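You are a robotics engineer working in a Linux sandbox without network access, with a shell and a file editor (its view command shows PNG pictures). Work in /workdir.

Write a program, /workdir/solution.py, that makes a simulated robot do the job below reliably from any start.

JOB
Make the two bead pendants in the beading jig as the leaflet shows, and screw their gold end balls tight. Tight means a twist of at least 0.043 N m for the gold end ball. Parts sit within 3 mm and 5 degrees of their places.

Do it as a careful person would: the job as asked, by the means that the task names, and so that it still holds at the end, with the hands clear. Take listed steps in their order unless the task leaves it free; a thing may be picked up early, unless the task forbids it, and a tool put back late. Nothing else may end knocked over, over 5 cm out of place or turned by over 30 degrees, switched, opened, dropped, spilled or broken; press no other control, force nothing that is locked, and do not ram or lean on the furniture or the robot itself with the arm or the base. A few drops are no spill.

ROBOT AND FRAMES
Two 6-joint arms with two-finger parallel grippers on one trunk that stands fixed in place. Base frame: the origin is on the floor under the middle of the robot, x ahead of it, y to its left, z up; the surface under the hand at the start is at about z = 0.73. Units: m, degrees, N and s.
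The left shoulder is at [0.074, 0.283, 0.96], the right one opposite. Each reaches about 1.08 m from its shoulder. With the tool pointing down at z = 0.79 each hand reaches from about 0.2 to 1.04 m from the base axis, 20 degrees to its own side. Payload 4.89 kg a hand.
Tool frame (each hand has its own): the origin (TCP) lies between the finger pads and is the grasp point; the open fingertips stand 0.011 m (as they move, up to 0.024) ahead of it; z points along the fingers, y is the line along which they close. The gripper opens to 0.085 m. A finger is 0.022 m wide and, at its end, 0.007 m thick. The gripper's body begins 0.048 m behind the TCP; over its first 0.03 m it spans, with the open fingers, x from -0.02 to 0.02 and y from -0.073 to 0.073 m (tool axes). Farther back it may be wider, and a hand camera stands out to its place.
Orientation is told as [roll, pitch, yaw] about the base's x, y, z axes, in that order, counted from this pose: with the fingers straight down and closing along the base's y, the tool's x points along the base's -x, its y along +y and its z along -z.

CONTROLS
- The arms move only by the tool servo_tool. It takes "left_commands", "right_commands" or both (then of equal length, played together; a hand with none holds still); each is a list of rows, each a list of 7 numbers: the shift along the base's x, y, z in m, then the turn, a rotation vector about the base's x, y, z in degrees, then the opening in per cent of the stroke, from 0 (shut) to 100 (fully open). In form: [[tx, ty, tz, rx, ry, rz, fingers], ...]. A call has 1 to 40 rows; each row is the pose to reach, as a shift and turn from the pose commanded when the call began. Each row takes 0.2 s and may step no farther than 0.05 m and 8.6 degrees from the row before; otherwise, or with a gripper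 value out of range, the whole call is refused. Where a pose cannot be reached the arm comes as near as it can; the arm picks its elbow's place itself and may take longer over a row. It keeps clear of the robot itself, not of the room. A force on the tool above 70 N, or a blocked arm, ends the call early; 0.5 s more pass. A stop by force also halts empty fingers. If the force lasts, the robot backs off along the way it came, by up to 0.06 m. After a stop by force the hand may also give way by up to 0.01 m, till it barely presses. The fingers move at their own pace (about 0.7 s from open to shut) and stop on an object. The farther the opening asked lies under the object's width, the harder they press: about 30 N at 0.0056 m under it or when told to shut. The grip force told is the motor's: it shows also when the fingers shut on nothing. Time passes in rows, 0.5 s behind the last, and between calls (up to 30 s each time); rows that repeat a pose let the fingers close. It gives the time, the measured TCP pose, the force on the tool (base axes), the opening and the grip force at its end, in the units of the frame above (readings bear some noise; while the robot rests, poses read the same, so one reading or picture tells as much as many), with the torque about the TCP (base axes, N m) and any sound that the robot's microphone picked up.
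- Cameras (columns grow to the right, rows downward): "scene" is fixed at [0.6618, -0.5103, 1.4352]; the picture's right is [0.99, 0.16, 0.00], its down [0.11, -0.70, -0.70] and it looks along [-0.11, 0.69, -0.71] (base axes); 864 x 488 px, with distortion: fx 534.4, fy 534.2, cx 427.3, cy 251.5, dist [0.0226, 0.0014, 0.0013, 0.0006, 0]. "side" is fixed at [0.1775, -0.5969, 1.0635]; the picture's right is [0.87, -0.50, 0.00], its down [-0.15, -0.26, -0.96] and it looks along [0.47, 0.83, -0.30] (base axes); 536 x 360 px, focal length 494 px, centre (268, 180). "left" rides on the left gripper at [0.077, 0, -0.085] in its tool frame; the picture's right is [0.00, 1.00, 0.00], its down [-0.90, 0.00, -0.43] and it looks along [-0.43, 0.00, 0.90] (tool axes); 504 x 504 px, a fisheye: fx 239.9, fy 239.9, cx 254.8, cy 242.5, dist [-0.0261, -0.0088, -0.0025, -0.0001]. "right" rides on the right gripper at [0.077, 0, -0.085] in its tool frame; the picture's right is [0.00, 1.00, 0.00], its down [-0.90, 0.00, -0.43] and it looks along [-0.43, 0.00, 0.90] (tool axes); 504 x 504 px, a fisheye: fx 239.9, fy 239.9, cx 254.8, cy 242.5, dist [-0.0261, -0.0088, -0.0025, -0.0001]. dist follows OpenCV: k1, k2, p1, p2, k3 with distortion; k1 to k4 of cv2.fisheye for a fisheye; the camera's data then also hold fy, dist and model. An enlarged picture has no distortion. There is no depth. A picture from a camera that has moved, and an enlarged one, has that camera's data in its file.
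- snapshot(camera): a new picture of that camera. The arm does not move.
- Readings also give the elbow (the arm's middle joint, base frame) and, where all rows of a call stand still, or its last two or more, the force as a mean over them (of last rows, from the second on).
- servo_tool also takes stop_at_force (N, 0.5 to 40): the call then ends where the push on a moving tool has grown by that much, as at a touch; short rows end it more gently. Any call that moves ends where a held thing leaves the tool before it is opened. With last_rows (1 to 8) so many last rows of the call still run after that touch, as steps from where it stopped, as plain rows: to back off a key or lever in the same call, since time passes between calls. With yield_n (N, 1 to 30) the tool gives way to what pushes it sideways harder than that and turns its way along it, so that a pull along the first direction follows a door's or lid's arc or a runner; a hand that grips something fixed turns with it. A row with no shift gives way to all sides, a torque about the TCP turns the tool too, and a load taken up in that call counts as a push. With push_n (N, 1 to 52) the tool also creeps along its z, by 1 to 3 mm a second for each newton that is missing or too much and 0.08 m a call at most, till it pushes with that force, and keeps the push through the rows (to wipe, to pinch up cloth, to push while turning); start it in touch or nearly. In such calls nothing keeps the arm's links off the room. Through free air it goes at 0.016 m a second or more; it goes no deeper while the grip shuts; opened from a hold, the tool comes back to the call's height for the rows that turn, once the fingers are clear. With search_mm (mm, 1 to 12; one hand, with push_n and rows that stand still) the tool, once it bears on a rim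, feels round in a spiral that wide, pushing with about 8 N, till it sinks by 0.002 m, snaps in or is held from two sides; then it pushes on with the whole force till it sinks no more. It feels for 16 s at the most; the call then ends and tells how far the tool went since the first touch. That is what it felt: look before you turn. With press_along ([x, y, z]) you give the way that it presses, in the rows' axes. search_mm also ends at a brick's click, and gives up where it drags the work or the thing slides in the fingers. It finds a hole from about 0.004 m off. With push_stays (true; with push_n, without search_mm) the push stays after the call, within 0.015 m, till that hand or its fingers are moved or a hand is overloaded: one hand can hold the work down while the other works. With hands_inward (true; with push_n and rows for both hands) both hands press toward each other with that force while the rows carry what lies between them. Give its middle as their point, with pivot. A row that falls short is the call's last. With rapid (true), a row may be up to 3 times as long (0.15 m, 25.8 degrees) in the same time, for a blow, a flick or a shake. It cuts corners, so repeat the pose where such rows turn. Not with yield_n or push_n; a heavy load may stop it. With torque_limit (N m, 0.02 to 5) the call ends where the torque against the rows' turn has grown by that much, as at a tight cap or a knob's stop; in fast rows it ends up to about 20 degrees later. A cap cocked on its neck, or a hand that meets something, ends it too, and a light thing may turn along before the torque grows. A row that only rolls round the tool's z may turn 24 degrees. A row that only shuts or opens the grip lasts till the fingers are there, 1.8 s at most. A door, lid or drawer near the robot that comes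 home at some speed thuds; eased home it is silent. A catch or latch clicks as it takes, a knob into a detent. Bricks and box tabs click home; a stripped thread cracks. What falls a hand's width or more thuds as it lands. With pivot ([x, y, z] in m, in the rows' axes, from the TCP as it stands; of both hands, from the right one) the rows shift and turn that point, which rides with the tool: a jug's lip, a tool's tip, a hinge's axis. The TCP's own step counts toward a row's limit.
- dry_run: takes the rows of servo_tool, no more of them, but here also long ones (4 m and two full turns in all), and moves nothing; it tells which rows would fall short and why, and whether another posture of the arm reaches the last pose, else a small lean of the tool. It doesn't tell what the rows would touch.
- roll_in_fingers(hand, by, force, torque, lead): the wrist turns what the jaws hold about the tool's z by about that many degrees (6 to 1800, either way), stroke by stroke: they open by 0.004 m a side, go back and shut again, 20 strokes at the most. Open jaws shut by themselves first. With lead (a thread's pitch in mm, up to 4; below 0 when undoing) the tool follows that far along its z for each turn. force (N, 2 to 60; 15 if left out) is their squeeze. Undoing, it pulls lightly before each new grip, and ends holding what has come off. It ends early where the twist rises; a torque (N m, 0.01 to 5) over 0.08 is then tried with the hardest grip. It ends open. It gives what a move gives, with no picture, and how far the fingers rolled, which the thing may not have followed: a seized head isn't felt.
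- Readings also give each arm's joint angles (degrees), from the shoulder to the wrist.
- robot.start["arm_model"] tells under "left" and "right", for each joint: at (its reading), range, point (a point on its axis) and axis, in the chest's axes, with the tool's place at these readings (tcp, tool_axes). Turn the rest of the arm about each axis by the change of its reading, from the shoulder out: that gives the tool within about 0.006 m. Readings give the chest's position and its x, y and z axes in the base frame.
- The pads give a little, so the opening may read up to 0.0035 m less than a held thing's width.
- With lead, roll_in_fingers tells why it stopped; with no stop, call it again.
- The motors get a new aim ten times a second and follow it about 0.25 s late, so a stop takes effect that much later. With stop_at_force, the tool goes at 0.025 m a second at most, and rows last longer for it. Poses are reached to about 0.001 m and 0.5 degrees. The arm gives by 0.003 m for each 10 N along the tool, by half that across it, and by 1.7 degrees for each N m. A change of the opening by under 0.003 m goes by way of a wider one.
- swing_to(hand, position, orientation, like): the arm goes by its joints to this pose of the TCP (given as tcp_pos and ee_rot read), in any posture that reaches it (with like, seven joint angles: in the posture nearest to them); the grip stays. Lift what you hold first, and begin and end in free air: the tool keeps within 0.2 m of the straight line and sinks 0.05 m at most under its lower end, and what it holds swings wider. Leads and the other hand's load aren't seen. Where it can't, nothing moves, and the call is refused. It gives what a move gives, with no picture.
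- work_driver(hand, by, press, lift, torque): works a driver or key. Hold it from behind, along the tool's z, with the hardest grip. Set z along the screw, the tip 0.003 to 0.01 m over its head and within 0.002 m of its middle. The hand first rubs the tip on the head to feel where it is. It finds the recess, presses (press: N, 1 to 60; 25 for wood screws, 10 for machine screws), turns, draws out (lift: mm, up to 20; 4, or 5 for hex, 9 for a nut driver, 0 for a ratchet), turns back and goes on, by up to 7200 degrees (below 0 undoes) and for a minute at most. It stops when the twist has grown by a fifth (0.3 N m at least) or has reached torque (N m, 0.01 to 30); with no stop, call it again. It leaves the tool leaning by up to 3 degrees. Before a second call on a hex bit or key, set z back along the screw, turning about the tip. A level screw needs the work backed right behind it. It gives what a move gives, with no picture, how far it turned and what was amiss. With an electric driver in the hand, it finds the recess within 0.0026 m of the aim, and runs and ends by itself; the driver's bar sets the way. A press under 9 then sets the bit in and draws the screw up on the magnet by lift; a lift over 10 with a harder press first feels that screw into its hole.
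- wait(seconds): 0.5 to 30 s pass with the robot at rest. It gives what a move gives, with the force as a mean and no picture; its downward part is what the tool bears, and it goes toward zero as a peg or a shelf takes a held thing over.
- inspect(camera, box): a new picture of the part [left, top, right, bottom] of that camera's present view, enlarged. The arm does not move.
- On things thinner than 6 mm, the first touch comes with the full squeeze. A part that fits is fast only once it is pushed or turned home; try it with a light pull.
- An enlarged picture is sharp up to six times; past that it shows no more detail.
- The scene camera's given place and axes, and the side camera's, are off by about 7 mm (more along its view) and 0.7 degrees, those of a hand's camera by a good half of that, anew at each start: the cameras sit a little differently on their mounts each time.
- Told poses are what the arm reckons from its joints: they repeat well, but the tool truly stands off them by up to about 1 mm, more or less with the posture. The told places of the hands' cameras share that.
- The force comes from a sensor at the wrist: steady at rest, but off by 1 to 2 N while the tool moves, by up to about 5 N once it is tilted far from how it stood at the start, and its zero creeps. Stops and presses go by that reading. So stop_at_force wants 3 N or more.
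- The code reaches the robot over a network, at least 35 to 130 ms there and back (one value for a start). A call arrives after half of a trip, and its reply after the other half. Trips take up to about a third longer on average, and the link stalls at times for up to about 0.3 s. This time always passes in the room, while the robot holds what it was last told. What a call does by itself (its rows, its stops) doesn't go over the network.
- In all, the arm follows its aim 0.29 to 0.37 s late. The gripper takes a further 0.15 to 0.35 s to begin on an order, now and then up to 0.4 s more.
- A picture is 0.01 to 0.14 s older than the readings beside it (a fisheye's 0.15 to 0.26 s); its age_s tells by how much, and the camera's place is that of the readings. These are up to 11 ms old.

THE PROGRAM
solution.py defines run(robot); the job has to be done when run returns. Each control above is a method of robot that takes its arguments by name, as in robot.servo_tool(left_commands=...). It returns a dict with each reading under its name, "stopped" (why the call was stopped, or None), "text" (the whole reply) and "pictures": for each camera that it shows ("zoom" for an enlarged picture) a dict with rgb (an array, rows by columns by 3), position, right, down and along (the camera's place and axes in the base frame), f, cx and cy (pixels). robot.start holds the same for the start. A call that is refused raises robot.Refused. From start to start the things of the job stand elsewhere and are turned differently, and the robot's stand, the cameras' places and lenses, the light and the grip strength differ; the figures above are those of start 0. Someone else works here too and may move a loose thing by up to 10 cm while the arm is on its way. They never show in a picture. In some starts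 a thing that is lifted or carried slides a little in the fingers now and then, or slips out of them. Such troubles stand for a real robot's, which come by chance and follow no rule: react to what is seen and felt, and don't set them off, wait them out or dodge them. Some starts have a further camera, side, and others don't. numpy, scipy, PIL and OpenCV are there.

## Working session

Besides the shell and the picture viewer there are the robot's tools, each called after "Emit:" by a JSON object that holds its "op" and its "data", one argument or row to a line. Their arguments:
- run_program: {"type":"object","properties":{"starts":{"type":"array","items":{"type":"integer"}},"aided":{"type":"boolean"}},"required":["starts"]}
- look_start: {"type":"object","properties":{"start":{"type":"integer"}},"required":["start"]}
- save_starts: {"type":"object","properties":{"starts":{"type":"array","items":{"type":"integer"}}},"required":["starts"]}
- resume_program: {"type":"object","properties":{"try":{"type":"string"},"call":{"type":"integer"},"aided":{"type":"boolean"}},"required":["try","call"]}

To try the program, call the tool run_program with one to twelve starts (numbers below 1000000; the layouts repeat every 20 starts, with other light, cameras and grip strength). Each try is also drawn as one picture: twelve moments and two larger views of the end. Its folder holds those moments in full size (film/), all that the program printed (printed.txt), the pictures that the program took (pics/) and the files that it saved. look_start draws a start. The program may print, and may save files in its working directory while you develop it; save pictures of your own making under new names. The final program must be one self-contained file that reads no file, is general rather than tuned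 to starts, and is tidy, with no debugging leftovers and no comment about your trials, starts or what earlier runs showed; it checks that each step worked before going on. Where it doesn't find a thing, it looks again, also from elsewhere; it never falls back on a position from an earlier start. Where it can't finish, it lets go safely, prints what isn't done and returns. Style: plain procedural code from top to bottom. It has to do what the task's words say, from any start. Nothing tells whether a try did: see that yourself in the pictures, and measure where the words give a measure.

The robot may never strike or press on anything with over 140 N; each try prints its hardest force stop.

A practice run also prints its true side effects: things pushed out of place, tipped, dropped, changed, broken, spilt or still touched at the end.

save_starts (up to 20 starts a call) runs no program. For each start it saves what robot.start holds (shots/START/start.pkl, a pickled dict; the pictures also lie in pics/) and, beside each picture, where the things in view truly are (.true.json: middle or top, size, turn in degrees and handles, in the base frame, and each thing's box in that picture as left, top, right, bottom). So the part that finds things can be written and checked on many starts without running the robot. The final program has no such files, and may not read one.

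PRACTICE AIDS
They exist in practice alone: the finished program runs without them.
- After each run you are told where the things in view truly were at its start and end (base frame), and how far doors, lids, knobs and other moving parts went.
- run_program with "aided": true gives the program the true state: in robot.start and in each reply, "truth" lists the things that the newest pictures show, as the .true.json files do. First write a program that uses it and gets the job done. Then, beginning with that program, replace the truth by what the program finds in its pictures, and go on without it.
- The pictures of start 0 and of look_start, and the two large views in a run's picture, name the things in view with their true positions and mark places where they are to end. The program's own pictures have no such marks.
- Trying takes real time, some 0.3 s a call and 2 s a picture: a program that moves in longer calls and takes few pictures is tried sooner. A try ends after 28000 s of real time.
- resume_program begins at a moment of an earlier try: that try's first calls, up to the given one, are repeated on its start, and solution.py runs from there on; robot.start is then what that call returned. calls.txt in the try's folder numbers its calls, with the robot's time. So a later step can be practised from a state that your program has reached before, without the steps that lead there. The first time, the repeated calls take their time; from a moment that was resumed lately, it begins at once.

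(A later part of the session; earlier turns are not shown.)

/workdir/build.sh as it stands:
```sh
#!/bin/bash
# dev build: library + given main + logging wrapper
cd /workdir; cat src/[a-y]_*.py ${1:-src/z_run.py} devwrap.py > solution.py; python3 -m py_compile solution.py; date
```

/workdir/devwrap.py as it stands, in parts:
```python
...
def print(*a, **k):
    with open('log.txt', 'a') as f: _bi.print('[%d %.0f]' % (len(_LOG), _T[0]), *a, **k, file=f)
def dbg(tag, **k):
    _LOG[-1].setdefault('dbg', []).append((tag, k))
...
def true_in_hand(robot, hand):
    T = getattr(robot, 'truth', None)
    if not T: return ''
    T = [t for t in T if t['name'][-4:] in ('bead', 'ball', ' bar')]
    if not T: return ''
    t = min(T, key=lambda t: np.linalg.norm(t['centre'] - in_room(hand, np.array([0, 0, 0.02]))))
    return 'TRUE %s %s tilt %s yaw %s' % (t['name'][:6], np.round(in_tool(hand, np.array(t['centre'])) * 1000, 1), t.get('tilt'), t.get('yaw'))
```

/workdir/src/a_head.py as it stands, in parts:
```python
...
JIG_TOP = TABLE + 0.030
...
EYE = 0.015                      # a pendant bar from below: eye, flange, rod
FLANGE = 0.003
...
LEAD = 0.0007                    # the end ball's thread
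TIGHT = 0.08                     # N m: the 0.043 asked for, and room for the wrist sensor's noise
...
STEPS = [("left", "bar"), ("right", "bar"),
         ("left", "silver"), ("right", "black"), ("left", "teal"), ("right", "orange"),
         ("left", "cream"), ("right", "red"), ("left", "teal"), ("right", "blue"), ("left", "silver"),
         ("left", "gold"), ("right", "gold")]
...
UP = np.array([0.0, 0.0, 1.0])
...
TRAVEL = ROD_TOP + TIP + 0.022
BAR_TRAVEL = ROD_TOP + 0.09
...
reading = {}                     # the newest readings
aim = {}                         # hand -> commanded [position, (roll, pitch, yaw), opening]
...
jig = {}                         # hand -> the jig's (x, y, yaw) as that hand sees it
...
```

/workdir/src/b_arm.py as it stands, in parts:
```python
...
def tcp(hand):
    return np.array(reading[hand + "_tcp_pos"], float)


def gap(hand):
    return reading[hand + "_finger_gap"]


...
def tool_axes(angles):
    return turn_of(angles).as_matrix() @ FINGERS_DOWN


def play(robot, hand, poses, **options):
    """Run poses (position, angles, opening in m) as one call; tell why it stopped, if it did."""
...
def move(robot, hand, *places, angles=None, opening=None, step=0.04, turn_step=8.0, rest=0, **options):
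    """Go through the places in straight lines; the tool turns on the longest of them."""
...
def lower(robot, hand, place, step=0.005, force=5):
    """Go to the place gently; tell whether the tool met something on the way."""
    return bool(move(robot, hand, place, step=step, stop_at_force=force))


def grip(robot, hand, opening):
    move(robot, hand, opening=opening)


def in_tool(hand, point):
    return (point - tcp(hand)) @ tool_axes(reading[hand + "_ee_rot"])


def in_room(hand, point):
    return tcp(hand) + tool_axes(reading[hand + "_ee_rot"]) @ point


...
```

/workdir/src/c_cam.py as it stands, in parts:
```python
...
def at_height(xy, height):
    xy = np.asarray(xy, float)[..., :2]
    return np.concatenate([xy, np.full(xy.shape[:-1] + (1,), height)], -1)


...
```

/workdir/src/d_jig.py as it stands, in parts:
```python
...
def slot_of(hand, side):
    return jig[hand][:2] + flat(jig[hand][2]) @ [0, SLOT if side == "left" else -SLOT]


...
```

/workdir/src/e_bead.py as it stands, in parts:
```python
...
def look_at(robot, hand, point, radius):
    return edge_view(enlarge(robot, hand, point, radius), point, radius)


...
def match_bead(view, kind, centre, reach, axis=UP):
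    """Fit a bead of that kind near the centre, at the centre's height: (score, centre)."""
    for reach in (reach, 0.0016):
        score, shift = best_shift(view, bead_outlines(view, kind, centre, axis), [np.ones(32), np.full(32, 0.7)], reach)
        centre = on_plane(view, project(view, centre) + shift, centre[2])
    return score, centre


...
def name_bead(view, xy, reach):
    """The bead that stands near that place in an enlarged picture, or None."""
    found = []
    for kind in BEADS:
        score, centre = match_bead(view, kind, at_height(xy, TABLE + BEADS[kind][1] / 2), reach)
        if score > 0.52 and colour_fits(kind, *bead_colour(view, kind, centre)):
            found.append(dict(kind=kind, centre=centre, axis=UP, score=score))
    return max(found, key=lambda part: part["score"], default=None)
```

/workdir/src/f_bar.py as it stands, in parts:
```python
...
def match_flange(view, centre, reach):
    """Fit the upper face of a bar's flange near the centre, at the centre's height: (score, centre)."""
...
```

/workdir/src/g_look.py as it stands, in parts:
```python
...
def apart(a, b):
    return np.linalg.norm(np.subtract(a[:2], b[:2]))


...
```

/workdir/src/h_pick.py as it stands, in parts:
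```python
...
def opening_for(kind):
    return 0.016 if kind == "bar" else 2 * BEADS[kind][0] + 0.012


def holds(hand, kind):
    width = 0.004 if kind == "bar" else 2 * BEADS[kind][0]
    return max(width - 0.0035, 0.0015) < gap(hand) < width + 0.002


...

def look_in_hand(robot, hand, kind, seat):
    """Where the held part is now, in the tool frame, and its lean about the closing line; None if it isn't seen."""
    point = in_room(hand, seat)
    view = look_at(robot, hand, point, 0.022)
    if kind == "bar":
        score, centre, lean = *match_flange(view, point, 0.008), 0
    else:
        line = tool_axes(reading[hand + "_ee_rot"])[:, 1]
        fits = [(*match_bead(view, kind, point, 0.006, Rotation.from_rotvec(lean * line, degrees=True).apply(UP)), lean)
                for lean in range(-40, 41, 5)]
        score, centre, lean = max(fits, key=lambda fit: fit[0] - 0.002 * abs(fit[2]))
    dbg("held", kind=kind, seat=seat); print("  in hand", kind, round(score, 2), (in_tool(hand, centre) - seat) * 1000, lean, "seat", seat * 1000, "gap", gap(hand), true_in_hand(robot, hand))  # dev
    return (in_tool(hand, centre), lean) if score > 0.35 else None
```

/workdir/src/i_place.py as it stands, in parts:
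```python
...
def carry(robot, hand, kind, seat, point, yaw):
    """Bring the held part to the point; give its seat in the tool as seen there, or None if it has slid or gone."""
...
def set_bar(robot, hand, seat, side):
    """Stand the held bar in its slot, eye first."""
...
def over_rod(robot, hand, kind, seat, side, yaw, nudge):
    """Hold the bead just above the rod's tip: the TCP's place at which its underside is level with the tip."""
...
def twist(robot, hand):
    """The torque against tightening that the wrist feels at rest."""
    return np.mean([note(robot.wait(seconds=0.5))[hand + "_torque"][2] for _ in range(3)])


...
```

```bash
cd /workdir && cat src/i_place.py src/z_run.py; cat sl.py ev1.py ev2.py ev3.py
```

```text
# ---------------------------------------------------------------- putting in place

def carry(robot, hand, kind, seat, point, yaw):
    """Bring the held part to the point; give its seat in the tool as seen there, or None if it has slid or gone."""
    angles = (0, 0, yaw)
    stopped = go(robot, hand, point - tool_axes(angles) @ seat, angles, over=BAR_TRAVEL if kind == "bar" else TRAVEL)
    if stopped or not holds(hand, kind):
        print("LOST", kind, stopped, gap(hand), tcp(hand))  # dev
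        return None
    seen = look_in_hand(robot, hand, kind, seat)
    if seen is None or apart(seen[0], seat) > 0.0025 or abs(seen[1]) > 10:
        print("SLID", kind, seen)  # dev
        return None
    return seen[0]


def put_down(robot, hand, kind, seat, part):
    """Set what the hand holds back where it stood."""
    angles = (0, 0, part.get("yaw", 0) if kind == "bar" else free_yaw(hand, part))
    place = part["centre"] - tool_axes(angles) @ seat
    go(robot, hand, place + 0.03 * UP, angles, over=BAR_TRAVEL if kind == "bar" else TRAVEL)
    lower(robot, hand, place - 0.001 * UP, step=0.003)
    grip(robot, hand, opening_for(kind))
    remember(part)


def set_bar(robot, hand, seat, side):
    """Stand the held bar in its slot, eye first."""
    home = at_height(slot_of(hand, side), JIG_TOP + FLANGE)
    for dx, turn in [(0, 0), (0.0012, 0), (-0.0012, 0), (0, 10), (0, -10)]:
        yaw = jig[hand][2] + turn
        now = carry(robot, hand, "bar", seat, home + (EYE + 0.006) * UP, yaw)
        if now is None:
            return False
        place = home - tool_axes((0, 0, yaw)) @ (now + [dx, 0, 0])
        move(robot, hand, place + (EYE + 0.003) * UP)
        lower(robot, hand, place - 0.003 * UP, step=0.002)
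        print("  bar stop", (tcp(hand) - place) * 1000, reading[hand + "_contact_force"])  # dev
        if tcp(hand)[2] < place[2] + 0.003:
            grip(robot, hand, opening_for("bar"))
            move(robot, hand, at_height(aim[hand][0], TRAVEL), rest=1)
            score, centre = match_flange(look_at(robot, hand, home, 0.03), home, 0.006)
            dbg("set"); print("  bar set", score, (centre - home) * 1000)  # dev
            return score > 0.35 and apart(centre, home) < 0.003
    return False


def over_rod(robot, hand, kind, seat, side, yaw, nudge):
    """Hold the bead just above the rod's tip: the TCP's place at which its underside is level with the tip."""
    tip = at_height(slot_of(hand, side), ROD_TOP + BEADS[kind][1] / 2)
    now = carry(robot, hand, kind, seat, tip + 0.008 * UP, yaw)
    if now is None:
        return None
    place = tip - tool_axes((0, 0, yaw)) @ (now + [*nudge, 0])
    move(robot, hand, place + 0.003 * UP)
    return place


NUDGES = [(0, 0), (0, 0), (0.0015, 0), (-0.0015, 0), (0, 0.0015), (0, -0.0015)]


def thread_bead(robot, hand, seat, side, kind):
    """Slide the held bead down the rod till it rests on the ones before."""
    free = ROD - sum(BEADS[k][1] for k in pendant[side][1:])
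    for nudge in NUDGES:
        place = over_rod(robot, hand, kind, seat, side, jig[hand][2], nudge)
        if place is None:
            return False
        if lower(robot, hand, place - 0.008 * UP, step=0.002):
            print("MISSED", (tcp(hand) - place) * 1000, reading[hand + "_contact_force"])  # dev
            continue
        lower(robot, hand, place - (free - 0.003) * UP, force=8) or lower(robot, hand, place - (free + 0.003) * UP, 0.0015, 4)
        print("  bead stop", (tcp(hand) - place + free * UP) * 1000, reading[hand + "_contact_force"], gap(hand))  # dev
        grip(robot, hand, opening_for(kind))
        move(robot, hand, at_height(aim[hand][0], TRAVEL), rest=1)
        home = at_height(slot_of(hand, side), ROD_TOP - free + BEADS[kind][1] / 2)
        view = look_at(robot, hand, home, 0.03)
        score, centre = match_bead(view, kind, home, 0.005)
        dbg("threaded", kind=kind, home=home); print("  threaded", score, (centre - home) * 1000, bead_colour(view, kind, centre))  # dev
        return True
    return False


def twist(robot, hand):
    """The torque against tightening that the wrist feels at rest."""
    return np.mean([note(robot.wait(seconds=0.5))[hand + "_torque"][2] for _ in range(3)])


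def screw_ball(robot, hand, seat, side):
    """Screw the held ball on, stroke by stroke, till it is tight."""
    turn = 155                   # either way from the middle of the wrist's range
    go(robot, hand, at_height(slot_of(hand, side), TRAVEL))
    middle = reading[hand + "_joint angles"][-1]
    place = over_rod(robot, hand, "gold", seat, side, middle + turn, (0, 0))
    if place is None:
        return False
    zero = twist(robot, hand)
    lower(robot, hand, place - 0.005 * UP, step=0.001, force=4)
    print("  ball touch", (tcp(hand) - place) * 1000, reading[hand + "_contact_force"])  # dev
    turns = 0.0
    for stroke in range(12):
        axis = at_height(slot_of(hand, side), aim[hand][0][2])
        if stroke:
            grip(robot, hand, opening_for("gold") - 0.004)
            move(robot, hand, axis, angles=(0, 0, middle + turn), turn_step=23)
            zero = twist(robot, hand)
            grip(robot, hand, 0)
        if not holds(hand, "gold"):
            print("BALL GONE")  # dev
            return False
        off = (aim[hand][0] - axis)[:2]
        poses = [(at_height(axis[:2] + flat(-by) @ off, axis[2] - LEAD * by / 360), (0, 0, middle + turn - by), 0)
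                 for by in np.linspace(0, 2 * turn - 20, 16)[1:]]
        stopped = play(robot, hand, poses, torque_limit=0.06)
        turns += (middle + turn - aim[hand][1][2]) / 360
        felt = twist(robot, hand) - zero
        print("  stroke", stroke, round(turns, 2), felt, zero, tcp(hand), reading[hand + "_contact_force"], gap(hand), true_in_hand(robot, hand))  # dev
        while 0.025 < felt < TIGHT and aim[hand][1][2] > middle - turn:
            move(robot, hand, angles=aim[hand][1] - [0, 0, 6])
            felt = twist(robot, hand) - zero
            print("    more", felt)  # dev
        if felt >= TIGHT:
            move(robot, hand, angles=aim[hand][1] + [0, 0, 8])
            grip(robot, hand, opening_for("gold"))
            move(robot, hand, at_height(aim[hand][0], TRAVEL))
            return True
    return False


def add_part(robot, side, kind):
    """Fetch a part and put it in its place; begin anew if it slides in the fingers or gets away."""
    for _ in range(6):
        held = pick_up(robot, kind)
        if held is None:
            continue
        hand, seat, part = held
        if kind == "bar":
            done = set_bar(robot, hand, seat, side)
        elif kind == "gold":
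            done = screw_ball(robot, hand, seat, side)
        else:
            done = thread_bead(robot, hand, seat, side, kind)
        if done:
            pendant.setdefault(side, []).append(kind)
            return
        if holds(hand, kind):
            put_down(robot, hand, kind, seat, part)
        else:
            look_around(robot, hand, tcp(hand), kind == "bar", 10)
            print("TRUTH", [(t["name"], t["centre"], t["tilt"]) for t in robot.truth if kind in t["name"]])  # dev
    raise RuntimeError("the %s could not be put in place" % called(kind))


# ---------------------------------------------------------------- the job

def run(robot):
    note(robot.start)
    for memory in (jig, block, loose, pendant):
        memory.clear()
    for hand in HANDS:
        aim[hand] = [tcp(hand), np.array(reading[hand + "_ee_rot"], float), gap(hand)]
        picture, axes = robot.start["pictures"][hand], tool_axes(reading[hand + "_ee_rot"])
        lens[hand] = dict(picture, position=in_tool(hand, picture["position"]),
                          **{k: picture[k] @ axes for k in ("right", "down", "along")})
        mount[hand] = np.zeros(6)  # dev
    steps = list(STEPS)
    try:
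        take_turn(robot, "left")
        search(robot, [kind for _, kind in steps], least=4)
        while steps:
            print("STEP", steps[0])  # dev
            add_part(robot, *steps[0])
            steps.pop(0)
        print("Both pendants are made and their end balls are tight.")
    except (RuntimeError, robot.Refused) as trouble:
        print("Stopped: %s. Not done: %s." % (trouble, ", ".join("%s (%s)" % (called(k), s) for s, k in steps)))
    for hand in HANDS:
        go(robot, hand, at_height(PARK[hand], SURVEY + 0.04), opening=STROKE, over=SURVEY)
import sys,re
for run in sys.argv[2:]:
    print('==',run)
    for l in open(f'/workdir/runs/{run}/log.txt'):
        if re.search(sys.argv[1],l):
            l=re.sub(r'np\.float\d+\(([^)]*)\)',r'\1',l.rstrip())
            l=re.sub(r'(-?\d+\.\d{3})\d+',r'\1',l); l=re.sub(r'seat \[[^\]]*\]','',l); l=re.sub(r' +',' ',l)
            print(l[:200])
from lib import *
import sys
rows=[]
for run,i,p,k,c in tagged(sys.argv[1],'bead'):
    xy=np.array(k['xy'][:2]); point=at_height(xy,TABLE+0.008)
    v=edge_view(p,point,0.036)
    T=[t for t in c['reply']['truth'] if t['name'][-4:] in('bead','ball') and t['centre'][2]<0.745]+[t for t in truth(int(run.split('start')[1])) if t['name'][:3] in('gre','pur')]
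    t=min(T,key=lambda t:apart(t['centre'],xy),default=None); true=t['name'].split()[0] if t and apart(t['centre'],xy)<0.019 else None
    fits={}
    for kind in BEADS:
        s,cc=match_bead(v,kind,at_height(xy,TABLE+BEADS[kind][1]/2),0.016)
        fits[kind]=(s,cc,bead_colour(v,kind,cc))
    rows.append(dict(run=run,i=i,true=true,t=t,fits=fits,h=p['position'][2]-TABLE,img=cv2.resize(v['rgb'],(160,160),interpolation=cv2.INTER_AREA).astype(np.uint8)))
pickle.dump(rows,open('tmp/ev1.pkl','wb'))
from lib import *
rows=pickle.load(open('tmp/ev1.pkl','rb'))
np.set_printoptions(precision=2)
for kind in BEADS:
    for lo,hi in((0.28,1),(0,0.28)):
        v=np.array([np.r_[r['fits'][kind][0],apart(r['fits'][kind][1],r['t']['centre'])*1000,r['fits'][kind][2]] for r in rows if r['true']==kind and lo<r['h']<hi])
        if len(v): print(kind[:6],'far ' if lo else 'near',len(v),v.min(0),np.median(v,0)[:2],v.max(0))
ims=[];lab=[]
for r in rows:
    ok=sorted([(f[0],k) for k,f in r['fits'].items() if colour_fits(k,*f[2])],reverse=True)
    got=ok[0] if ok else (0,None)
    if (r['true'] and (got[1]!=r['true'] or got[0]<0.55)) or (not r['true'] and got[0]>0.42):
        ims.append(r['img'][...,::-1].copy()); lab.append(f"{str(r['true'])[:3]}>{str(got[1])[:3]} {got[0]:.2f}")
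print(len(rows),len(ims))
montage(ims[:72],'tmp/m1.png',12,1,lab)
from lib import *
import sys
ims=[];lab=[];R={}
for run,i,p,k,c in tagged(sys.argv[1],'held'):
    kind=k['kind']
    if kind=='bar': continue
    reading.update(c['reading']); h=c['kw']['camera']; point=in_room(h,k['seat']); v=edge_view(p,point,0.022)
    line=tool_axes(reading[h+'_ee_rot'])[:,1]
    ax=lambda l:Rotation.from_rotvec(l*line,degrees=True).apply(UP)
    fits=[(*match_bead(v,kind,point,0.006,ax(l)),l) for l in range(-40,41,5)]
    s,cc,l=max(fits,key=lambda f:f[0]-0.002*abs(f[2]))
    R.setdefault((kind,tcp(h)[2]>0.8),[]).append((round(s,2),l,round(fits[8][0],2)))
    if tcp(h)[2]>0.8 and len(R[(kind,True)])<=(8 if kind=='silver' else 1):
        b=cv2.resize(np.clip(255*(v['rgb']/255)**0.7,0,255).astype(np.uint8)[...,::-1],None,fx=2,fy=2,interpolation=cv2.INTER_CUBIC)
        for ln in bead_outlines(v,kind,cc,ax(l)):
            for u in ln: cv2.circle(b,tuple(np.round(2*u+0.5).astype(int)),1,(0,255,0),-1)
        hh=b.shape[0]//2; ims.append(b[hh-140:hh+140,hh-140:hh+140]); lab.append(f'{kind} {l} {s:.2f}')
for k,v in R.items(): print(k,v[:14])
montage(ims,'tmp/m2.png',7,1,lab)
```

```bash
cd /workdir && python3 - <<'EOF'
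import re
def sub(f,a,b):
    s=open(f).read(); assert s.count(a)==1,(f,a,s.count(a)); open(f,'w').write(s.replace(a,b))
sub('src/e_bead.py','score > 0.52','score > 0.46')
s=open('src/h_pick.py').read()
i=s.index('def look_in_hand')
s=s[:i]+'''def look_in_hand(robot, hand, kind, seat):
    """Where the held part is now, in the tool frame; None if it isn't seen."""
    point = in_room(hand, seat)
    view = look_at(robot, hand, point, 0.022)
    score, centre = match_flange(view, point, 0.008) if kind == "bar" else match_bead(view, kind, point, 0.006)
    dbg("held", kind=kind, seat=seat); print("  in hand", kind, round(score, 2), (in_tool(hand, centre) - seat) * 1000, "seat", seat * 1000, "gap", gap(hand), true_in_hand(robot, hand))  # dev
    return in_tool(hand, centre) if score > 0.3 else None
'''
open('src/h_pick.py','w').write(s)
sub('src/i_place.py','''    if seen is None or apart(seen[0], seat) > 0.0025 or abs(seen[1]) > 10:
        print("SLID", kind, seen)  # dev
        return None
    return seen[0]
''','''    if seen is None or apart(seen, seat) > 0.004:
        print("SLID", kind, seen)  # dev
        return None
    return seen
''')
s=open('src/i_place.py').read()
i=s.index('def set_bar'); j=s.index('def over_rod')
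s=s[:i]+'''def set_bar(robot, hand, seat, side):
    """Stand the held bar in its slot, eye first; turn it bit by bit where the eye doesn't go in."""
    home = at_height(slot_of(hand, side), JIG_TOP + FLANGE)
    tries = [(0, 0), (0.0012, 0), (-0.0012, 0)] + [(0, way * turn) for turn in range(7, 92, 7) for way in (1, -1)]
    for dx, turn in tries:
        yaw = jig[hand][2] + turn
        now = carry(robot, hand, "bar", seat, home + (EYE + 0.006) * UP, yaw, BAR_TRAVEL if (dx, turn) == (0, 0) else 0)
        if now is None:
            return False
        place = home - tool_axes((0, 0, yaw)) @ (now + [dx, 0, 0])
        move(robot, hand, place + (EYE + 0.003) * UP)
        lower(robot, hand, place - 0.003 * UP, step=0.002)
        print("  bar stop", (tcp(hand) - place) * 1000, reading[hand + "_contact_force"])  # dev
        if tcp(hand)[2] < place[2] + 0.003:
            grip(robot, hand, opening_for("bar"))
            move(robot, hand, at_height(aim[hand][0], TRAVEL), rest=1)
            score, centre = match_flange(look_at(robot, hand, home, 0.03), home, 0.006)
            dbg("set"); print("  bar set", score, (centre - home) * 1000)  # dev
            return score > 0.35 and apart(centre, home) < 0.003
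        move(robot, hand, place + (EYE + 0.006) * UP)
    return False


'''+s[j:]
s=s.replace('def carry(robot, hand, kind, seat, point, yaw):','def carry(robot, hand, kind, seat, point, yaw, over=TRAVEL):').replace('angles, over=BAR_TRAVEL if kind == "bar" else TRAVEL)\n    if stopped or','angles, over=over)\n    if stopped or')
i=s.index('def screw_ball'); j=s.index('def add_part')
s=s[:i]+'''def wind(robot, hand, axis, seat, by, sink, **options):
    """Turn the grip about the upright axis through that place, sinking on the way."""
    start, yaw = aim[hand][0][2], aim[hand][1][2]
    poses = []
    for share in np.linspace(0, 1, int(abs(by) / 20) + 2)[1:]:
        angles = (0, 0, yaw + share * by)
        poses.append((at_height(axis - (tool_axes(angles) @ seat)[:2], start - share * sink), angles, aim[hand][2]))
    return play(robot, hand, poses, **options)


def screw_ball(robot, hand, seat, side):
    """Screw the held ball on, stroke by stroke, till it is tight."""
    swing = 155                  # either way from the middle of the wrist's range
    axis = slot_of(hand, side)
    place = over_rod(robot, hand, "gold", seat, side, jig[hand][2], (0, 0))
    if place is None:
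        return False
    middle = reading[hand + "_joint angles"][-1] + aim[hand][1][2]
    seat = at_height(axis - place[:2], 0) @ tool_axes(aim[hand][1])
    zero = twist(robot, hand)
    lower(robot, hand, place - 0.005 * UP, step=0.001, force=4)
    print("  ball touch", (tcp(hand) - place) * 1000, reading[hand + "_contact_force"], middle, seat)  # dev
    turns = 0.0
    for stroke in range(12):
        if stroke:
            grip(robot, hand, opening_for("gold") - 0.004)
        wind(robot, hand, axis, seat, middle + swing - aim[hand][1][2], 0 if stroke else 0.001)
        if stroke:
            zero = twist(robot, hand)
            grip(robot, hand, 0)
        look_in_hand(robot, hand, "gold", seat + [0, 0, 0.019]); print("    F", reading[hand + "_contact_force"], tcp(hand))  # dev
        if not holds(hand, "gold"):
            print("BALL GONE")  # dev
            return False
        by = 2 * swing - 20
        stopped = wind(robot, hand, axis, seat, -by, LEAD * by / 360, torque_limit=0.06)
        turns += (middle + swing - aim[hand][1][2]) / 360
        felt = twist(robot, hand) - zero
        print("  stroke", stroke, round(turns, 2), felt, zero, tcp(hand), reading[hand + "_contact_force"], gap(hand))  # dev
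        while 0.025 < felt < TIGHT and aim[hand][1][2] > middle - swing:
            wind(robot, hand, axis, seat, -6, 0)
            felt = twist(robot, hand) - zero
            print("    more", felt)  # dev
        if felt >= TIGHT:
            wind(robot, hand, axis, seat, 8, 0)
            grip(robot, hand, opening_for("gold"))
            move(robot, hand, at_height(aim[hand][0], TRAVEL))
            return True
    return False


'''+s[j:]
open('src/i_place.py','w').write(s)
z=open('src/z_run.py').read().replace('steps = list(STEPS)','steps = [s for s in STEPS if s[1] in ("bar", "gold")]').replace(', least=4','')
open('tmp/z_gold.py','w').write(z)
EOF
./build.sh tmp/z_gold.py
```

```text
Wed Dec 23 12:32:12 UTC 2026
```

Emit:
{"op": "run_program", "data": {
  "starts": [20,21,23,24],
  "aided": true
}}

```text
start 20: the program ran to its end; ended at 445 s after 384 calls; force stops 0; side effects: none; picture: runs/013_start20/film.png
truly, at the start (base frame, m): pendant bar middle [0.568, 0.293, 0.783], turned -68.0 degrees; silver spacer bead middle [0.476, -0.187, 0.735], turned -58.0 degrees; teal barrel bead middle [0.503, 0.104, 0.737], turned -83.0 degrees; cream round bead middle [0.685, -0.174, 0.739], turned -122.0 degrees; teal barrel bead middle [0.741, -0.01, 0.737], turned 67.0 degrees; silver spacer bead middle [0.525, -0.137, 0.735], turned -70.0 degrees; pendant bar middle [0.586, 0.248, 0.783], turned -68.0 degrees; black drum bead middle [0.549, -0.068, 0.736], turned -148.0 degrees; orange round bead middle [0.707, 0.177, 0.738], turned -69.0 degrees; red melon bead middle [0.66, 0.317, 0.739], turned 92.0 degrees; blue barrel bead middle [0.67, -0.044, 0.739], turned 106.0 degrees; gold end ball middle [0.549, 0.119, 0.737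], turned -76.0 degrees; gold end ball middle [0.453, -0.105, 0.737], turned 60.0 degrees; findings block middle [0.577, 0.27, 0.741], turned -68.0 degrees; bead pattern card middle [0.785, 0.435, 0.856], turned -92.0 degrees; purple barrel bead middle [0.543, 0.168, 0.737], turned -90.0 degrees
truly, at the end (base frame, m): pendant bar middle [0.638, 0.06, 0.79], turned -90.0 degrees; silver spacer bead middle [0.476, -0.187, 0.735], turned -58.0 degrees; teal barrel bead middle [0.504, 0.104, 0.737], turned -83.0 degrees; cream round bead middle [0.685, -0.174, 0.739], turned -122.0 degrees; teal barrel bead middle [0.741, -0.01, 0.737], turned 67.0 degrees; silver spacer bead middle [0.525, -0.137, 0.735], turned -70.0 degrees; pendant bar middle [0.501, 0.097, 0.745], turned 127.0 degrees; black drum bead middle [0.549, -0.068, 0.736], turned -148.0 degrees; orange round bead middle [0.707, 0.177, 0.738], turned -69.0 degrees; red melon bead middle [0.66, 0.317, 0.739], turned 92.0 degrees; blue barrel bead middle [0.67, -0.044, 0.739], turned 106.0 degrees; gold end ball middle [0.463, 0.07, 0.737], turned 122.0 degrees; gold end ball middle [0.639, 0.136, 0.766], turned -41.0 degrees; brass thumb nut middle [0.543, -0.463, 0.738], turned -90.0 degrees; findings block middle [0.577, 0.27, 0.741], turned -68.0 degrees; copper sheet middle [0.568, -0.283, 0.747], turned -90.0 degrees

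start 21: the program ran to its end; ended at 440 s after 390 calls; force stops 0; side effects: none; picture: runs/013_start21/film.png
truly, at the start (base frame, m): pendant bar middle [0.684, 0.339, 0.783], turned -103.0 degrees; silver spacer bead middle [0.555, 0.05, 0.735], turned 33.0 degrees; teal barrel bead middle [0.631, 0.219, 0.737], turned 61.0 degrees; cream round bead middle [0.538, -0.03, 0.739], turned -143.0 degrees; teal barrel bead middle [0.403, 0.234, 0.737], turned -13.0 degrees; silver spacer bead middle [0.506, 0.059, 0.735], turned -74.0 degrees; pendant bar middle [0.673, 0.292, 0.783], turned -103.0 degrees; black drum bead middle [0.567, -0.179, 0.736], turned -130.0 degrees; orange round bead middle [0.513, 0.016, 0.738], turned 10.0 degrees; red melon bead middle [0.479, -0.038, 0.739], turned -165.0 degrees; blue barrel bead middle [0.639, -0.158, 0.739], turned -127.0 degrees; gold end ball middle [0.614, -0.037, 0.737], turned -92.0 degrees; gold end ball middle [0.592, 0.153, 0.737], turned -88.0 degrees; green round bead middle [0.613, -0.099, 0.738], turned -90.0 degrees; findings block middle [0.678, 0.315, 0.741], turned -103.0 degrees; bead pattern card middle [0.838, 0.482, 0.856], turned -99.0 degrees
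truly, at the end (base frame, m): pendant bar middle [0.627, 0.176, 0.741], turned -95.0 degrees; silver spacer bead middle [0.555, 0.05, 0.735], turned 33.0 degrees; teal barrel bead middle [0.631, 0.219, 0.737], turned 61.0 degrees; cream round bead middle [0.538, -0.03, 0.739], turned -143.0 degrees; teal barrel bead middle [0.403, 0.234, 0.737], turned -13.0 degrees; silver spacer bead middle [0.506, 0.059, 0.735], turned -74.0 degrees; pendant bar middle [0.638, 0.06, 0.79], turned -90.0 degrees; black drum bead middle [0.567, -0.179, 0.736], turned -130.0 degrees; orange round bead middle [0.513, 0.016, 0.738], turned 10.0 degrees; red melon bead middle [0.479, -0.038, 0.739], turned -165.0 degrees; blue barrel bead middle [0.639, -0.158, 0.739], turned -127.0 degrees; gold end ball middle [0.722, 0.067, 0.736], turned -154.0 degrees; gold end ball middle [0.673, 0.17, 0.747], turned -94.0 degrees; brass thumb nut middle [0.543, -0.463, 0.738], turned -90.0 degrees; copper sheet middle [0.568, -0.283, 0.747], turned -90.0 degrees; purple barrel bead middle [0.543, 0.168, 0.737], turned -90.0 degrees

start 23: the program ran to its end; ended at 374 s after 269 calls; force stops 0; side effects: none; picture: runs/013_start23/film.png
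truly, at the start (base frame, m): pendant bar middle [0.558, 0.267, 0.783], turned -55.0 degrees; silver spacer bead middle [0.572, 0.093, 0.735], turned -90.0 degrees; teal barrel bead middle [0.737, 0.329, 0.737], turned -88.0 degrees; cream round bead middle [0.726, 0.188, 0.739], turned 136.0 degrees; teal barrel bead middle [0.58, 0.015, 0.737], turned -141.0 degrees; silver spacer bead middle [0.531, -0.046, 0.735], turned -142.0 degrees; pendant bar middle [0.585, 0.228, 0.783], turned -55.0 degrees; black drum bead middle [0.547, -0.105, 0.736], turned -28.0 degrees; orange round bead middle [0.481, 0.239, 0.738], turned -25.0 degrees; red melon bead middle [0.719, 0.113, 0.739], turned -22.0 degrees; blue barrel bead middle [0.439, -0.067, 0.739], turned 159.0 degrees; gold end ball middle [0.511, 0.045, 0.737], turned 112.0 degrees; gold end ball middle [0.691, -0.011, 0.737], turned -127.0 degrees; bead pattern card middle [0.809, 0.474, 0.856], turned -74.0 degrees; findings block middle [0.571, 0.247, 0.741], turned -55.0 degrees; green round bead middle [0.613, -0.099, 0.738], turned -90.0 degrees
truly, at the end (base frame, m): pendant bar middle [0.707, 0.048, 0.738], turned 126.0 degrees; silver spacer bead middle [0.572, 0.093, 0.735], turned -90.0 degrees; teal barrel bead middle [0.737, 0.329, 0.737], turned -88.0 degrees; cream round bead middle [0.726, 0.188, 0.739], turned 136.0 degrees; teal barrel bead middle [0.58, 0.015, 0.737], turned -141.0 degrees; silver spacer bead middle [0.531, -0.046, 0.735], turned -142.0 degrees; pendant bar middle [0.638, 0.06, 0.79], turned -90.0 degrees; black drum bead middle [0.547, -0.105, 0.736], turned -28.0 degrees; orange round bead middle [0.481, 0.239, 0.738], turned -25.0 degrees; red melon bead middle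 [0.719, 0.113, 0.739], turned -22.0 degrees; blue barrel bead middle [0.439, -0.067, 0.739], turned 159.0 degrees; gold end ball middle [0.614, 0.209, 0.737], turned -45.0 degrees; gold end ball middle [0.744, 0.077, 0.737], turned 127.0 degrees; brass thumb nut middle [0.543, -0.463, 0.738], turned -90.0 degrees; findings block middle [0.571, 0.248, 0.741], turned -55.0 degrees; copper sheet middle [0.568, -0.283, 0.747], turned -90.0 degrees

start 24: the program ran to its end; ended at 373 s after 270 calls; force stops 0; side effects: none; picture: runs/013_start24/film.png
truly, at the start (base frame, m): pendant bar middle [0.686, 0.28, 0.783], turned -104.0 degrees; silver spacer bead middle [0.691, -0.133, 0.735], turned 105.0 degrees; teal barrel bead middle [0.509, 0.262, 0.737], turned -111.0 degrees; cream round bead middle [0.727, 0.008, 0.739], turned -117.0 degrees; teal barrel bead middle [0.633, 0.39, 0.737], turned -64.0 degrees; silver spacer bead middle [0.713, 0.059, 0.735], turned 8.0 degrees; pendant bar middle [0.674, 0.233, 0.783], turned -104.0 degrees; black drum bead middle [0.585, -0.173, 0.736], turned 162.0 degrees; orange round bead middle [0.449, 0.208, 0.738], turned -2.0 degrees; red melon bead middle [0.707, 0.173, 0.739], turned -91.0 degrees; blue barrel bead middle [0.547, 0.208, 0.739], turned 16.0 degrees; gold end ball middle [0.522, 0.339, 0.737], turned 110.0 degrees; gold end ball middle [0.675, -0.03, 0.737], turned -131.0 degrees; findings block middle [0.68, 0.257, 0.741], turned -104.0 degrees; bead pattern card middle [0.791, 0.482, 0.856], turned -86.0 degrees; green round bead middle [0.613, -0.099, 0.738], turned -90.0 degrees
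truly, at the end (base frame, m): pendant bar middle [0.674, -0.023, 0.775], turned 141.0 degrees; silver spacer bead middle [0.691, -0.133, 0.735], turned 105.0 degrees; teal barrel bead middle [0.509, 0.262, 0.737], turned -111.0 degrees; cream round bead middle [0.727, 0.008, 0.739], turned -117.0 degrees; teal barrel bead middle [0.633, 0.39, 0.737], turned -64.0 degrees; silver spacer bead middle [0.719, 0.051, 0.735], turned 10.0 degrees; pendant bar middle [0.638, 0.06, 0.79], turned -90.0 degrees; black drum bead middle [0.585, -0.173, 0.736], turned 162.0 degrees; orange round bead middle [0.449, 0.208, 0.738], turned -2.0 degrees; red melon bead middle [0.707, 0.173, 0.739], turned -91.0 degrees; blue barrel bead middle [0.547, 0.208, 0.739], turned 16.0 degrees; gold end ball middle [0.71, 0.061, 0.737], turned -36.0 degrees; gold end ball middle [0.674, -0.023, 0.822], turned 107.0 degrees; brass thumb nut middle [0.543, -0.463, 0.738], turned -90.0 degrees; copper sheet middle [0.568, -0.283, 0.747], turned -90.0 degrees; purple barrel bead middle [0.543, 0.168, 0.737], turned -90.0 degrees
```

```bash
cd /workdir && python3 sl.py '.' 013_start24 | sed -n '/STEP (.left., .gold/,$p' | head -90
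```

```text
[55 67] STEP ('left', 'gold')
[57 69] yaw 0.049 room 0.014
[59 73] low look [0.447 0.200 0. ] 0.960
[63 78] in hand gold 0.78 [0.005 1.599 0.002] gap 0.013 TRUE gold e [-0.3 -0. 19. ] tilt 0 yaw -131.0
[66 82] in hand gold 0.85 [0.010 1.799 0. ] gap 0.013 TRUE gold e [-0.2 -0.2 19.2] tilt 0 yaw -132.0
[71 89] * left [0.638, 0.131, 0.860] 0.013 [0.1, 0.1, 0.9] stopped in row 8 (left hand): the force on the tool changed by as much as was asked; the commanded pose now li
[71 89] ball touch [ 0.164 -0.074 -0.799] [0.1, 0.1, 0.9] 14.139 [0.000 0.001 0. ]
[73 92] in hand gold 0.86 [-0.000 -1.999 -0.007 ] gap 0.013 TRUE gold e [ 1.5 0.5 17.7] tilt 2 yaw -126.0
[73 92] F [-0.7, -1.1, -0.2] [0.638 0.136 0.859]
[77 100] stroke 0 0.81 -0.003 0.03 [0.637 0.134 0.859] [0.7, -0.5, 2.5] 0.012
[84 110] in hand gold 0.93 [-1.696 -2.001 0.003 ] gap 0.013 TRUE gold e [ 0.1 -0. 17.5] tilt 2 yaw -58.0
[84 110] F [-0.2, -0.6, 0.0] [0.638 0.136 0.858]
[88 117] stroke 1 1.61 -0.016 0.016 [0.637 0.134 0.858] [0.6, -0.8, 0.0] 0.013
[95 127] in hand gold 0.92 [-1.688 -2.199 -0.015] gap 0.013 TRUE gold e [-0.2 -0.1 18.2] tilt 2 yaw 15.0
[95 127] F [0.0, -0.4, -0.5] [0.639 0.136 0.858]
[99 135] stroke 2 2.42 0.010 0.016 [0.637 0.135 0.857] [0.7, -0.8, 0.0] 0.013
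[106 145] in hand gold 0.91 [-1.441 -2.401 -0.019] gap 0.013 TRUE gold e [ 0.2 0.1 17.5] tilt 2 yaw 82.0
[106 145] F [-0.6, -0.9, -0.4] [0.638 0.136 0.857]
[110 152] stroke 3 3.22 0.006 0.016 [0.636 0.134 0.857 ] [1.3, -0.7, 0.0] 0.012
[117 162] in hand gold 0.92 [-1.202 -2.400 -0.018] gap 0.013 TRUE gold e [ 0.5 -0.5 17.9] tilt 2 yaw 163.0
[117 162] F [0.4, -0.5, -0.2] [0.638 0.135 0.856]
[121 170] stroke 4 4.03 0.013 0.006 [0.636 0.135 0.856] [1.3, -0.7, -0.5] 0.013
[128 180] in hand gold 0.85 [-1.45 -2.399 -0.012] gap 0.013 TRUE gold e [ 0.1 -0.2 17.5] tilt 2 yaw -126.0
[128 180] F [-0.2, -0.8, -0.3] [0.638 0.135 0.856]
[132 187] stroke 5 4.83 0.01 0.013 [0.636 0.135 0.855] [1.6, -1.1, -0.3] 0.012
[139 197] in hand gold 0.93 [-1.928 -2.402 -0.020] gap 0.013 TRUE gold e [ 0.1 -0.1 17.4] tilt 2 yaw -58.0
[139 197] F [0.2, -0.9, -0.4] [0.638 0.136 0.855]
[143 204] stroke 6 5.64 0.016 0.003 [0.637 0.135 0.854] [1.4, -0.6, -0.4] 0.013
[150 214] in hand gold 0.92 [-1.455 -2.000 -0.004] gap 0.013 TRUE gold e [-0.1 -0.1 17.4] tilt 2 yaw 14.0
[150 214] F [0.7, -1.0, -0.2] [0.639 0.135 0.855]
[151 217] * left [0.639, 0.132, 0.855] 0.013 [-0.2, 0.0, -0.1] stopped in row 10 (left hand): the torque grew by the amount asked; the commanded pose is now the measured one
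[154 220] stroke 7 6.07 -0.076 0.006 [0.639 0.132 0.855] [0.3, 0.2, -0.4] 0.013
[161 229] in hand gold 0.84 [-1.694 -2.200 -0.005] gap 0.013 TRUE gold e [-0.7 -0.1 18.2] tilt 3 yaw -129.0
[161 229] F [-0.3, -1.3, -0.3] [0.639 0.136 0.855]
[162 230] * left [0.639, 0.136, 0.855] 0.013 [-0.4, -0.6, 0.1] stopped in row 3 (left hand): the torque grew by the amount asked; the commanded pose is now the measured one
[165 233] stroke 8 6.14 -0.08 0.01 [0.639 0.136 0.855] [-0.8, -0.8, 0.0] 0.013
[172 240] in hand gold 0.85 [-2.413 -2.401 -0.025] gap 0.013 TRUE gold e [-1.1 0.1 18.2] tilt 3 yaw -125.0
[172 240] F [-0.2, -1.7, 0.1] [0.640 0.137 0.855]
[173 242] * left [0.64, 0.136, 0.855] 0.013 [-0.6, -0.1, 0.1] stopped in row 3 (left hand): the torque grew by the amount asked; the commanded pose is now the measured one
[176 245] stroke 9 6.2 -0.083 0.013 [0.639 0.136 0.855 ] [-0.5, -0.5, -0.4] 0.013
[183 252] in hand gold 0.83 [-1.923 -2.200 -0.028] gap 0.012 TRUE gold e [-0.6 0.4 18.2] tilt 3 yaw -128.0
[183 252] F [-0.3, -1.0, -0.3] [0.639 0.137 0.855]
[184 253] * left [0.64, 0.137, 0.855] 0.013 [-1.0, -1.3, 0.0] stopped in row 3 (left hand): the torque grew by the amount asked; the commanded pose is now the measured one
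[187 256] stroke 10 6.25 -0.05 0.01 [0.64 0.137 0.855] [-0.8, -1.1, -0.1] 0.013
[194 263] in hand gold 0.8 [-1.903 -2.401 -0.060] gap 0.013 TRUE gold e [ 0.1 0.1 18.2] tilt 4 yaw -129.0
[194 263] F [-0.1, -1.0, -0.5] [0.640 0.138 0.855]
[195 264] * left [0.639, 0.139, 0.855] 0.013 [-0.8, -0.8, -0.5] stopped in row 3 (left hand): the torque grew by the amount asked; the commanded pose is now the measured one
[198 268] stroke 11 6.31 -0.08 0.013 [0.639 0.139 0.855] [-0.5, -1.2, -0.3] 0.013
[200 275] * left [0.677, -0.024, 0.789] 0.003 [0.1, 0.0, 2.5] stopped in row 3 (left hand): the force on the tool changed by as much as was asked; the commanded pose now li
[203 278] NOT THERE gold [ 0.674 -0.029] None
[205 282] yaw 0.024 room 0.076
[207 286] low look [0.221 0.602 0. ] 0.943
[211 291] in hand gold 0.68 [ 0.252 1.599 -0.001] gap 0.012 TRUE gold e [-0.6 0.1 18.6] tilt 0 yaw 110.0
[214 295] in hand gold 0.7 [-0.466 2.000 -0.005] gap 0.012 TRUE gold e [-0.4 -0.3 18.4] tilt 0 yaw 110.0
[219 302] ball touch [-0.152 0.423 -5.495] [0.6, -0.1, 0.0] 13.914 [-0.000 0.002 -0. ]
[221 305] in hand gold 0.81 [-0.968 -2.400 -0.009] gap 0.012 TRUE gold e [-1.1 -0.2 18.9] tilt 0 yaw -89.0
[221 305] F [-0.2, -0.6, -0.4] [0.639 0.136 0.854]
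[225 312] stroke 0 0.81 -0.006 0.01 [0.636 0.136 0.853] [0.2, -0.1, -0.8] 0.012
[232 322] in hand gold 0.3 [ 2.141 -2.597 -0.006] gap 0.0 TRUE pendan [22.6 72.4 64.4] tilt 0 yaw -90.0
[232 322] F [0.3, -0.2, -0.4] [0.639 0.136 0.853]
[232 322] BALL GONE
[235 328] spot 0.73 gold [ 0.709 -0.084 0.737 ] 0.58
[236 328] spot 0.7 gold [0.708 0.062 0.737 ] 0.92
[237 328] spot 0.7 green [ 0.612 -0.098 0.738 ] 0.73
[242 328] spot 0.46 teal [0.508 0.262 0.737 ] 0.83
[244 328] spot 0.43 cream [0.725 0.008 0.739 ] 0.91
[244 328] TRUTH [('gold end ball', [0.71, 0.061, 0.737], 0), ('gold end ball', [0.674, -0.023, 0.822], 0)]
[246 332] yaw 0.024 room 0.009
[248 336] low look [0.446 0.602 0. ] 0.912
[250 339] * left [0.710, 0.062, 0.764] 0.025 [-0.4, 0.0, 0.9] stopped in row 6 (left hand): the force on the tool changed by as much as was asked; the commanded pose now li
[250 339] BLOCKED [0.710 0.062 0.764 ]
[252 341] yaw 0.024 room 0.009
[254 346] low look [0.669 0.601 0. ] 0.893
[256 348] * left [0.710, 0.063, 0.764] 0.025 [0.0, 0.2, 1.1] stopped in row 6 (left hand): the force on the tool changed by as much as was asked; the commanded pose now li
[256 348] BLOCKED [0.710 0.063 0.764 ]
[258 350] yaw 0.024 room 0.009
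[260 355] low look [0.446 0.602 0. ] 0.917
[262 358] * left [0.710, 0.062, 0.764] 0.025 [-0.2, -0.3, 1.8] stopped in row 6 (left hand): the force on the tool changed by as much as was asked; the commanded pose now li
[262 358] BLOCKED [0.710 0.062 0.764 ]
[264 360] yaw 0.024 room 0.009
[266 364] low look [0.672 0.199 0. ] 0.891
[268 367] * left [0.71, 0.062, 0.764] 0.025 [0.5, -0.1, 1.1] stopped in row 6 (left hand): the force on the tool changed by as much as was asked; the commanded pose now li
[268 367] BLOCKED [0.71 0.062 0.764 ]
[268 367] Stopped: the gold end ball could not be put in place. Not done: gold end ball (left), gold end ball (right).
```

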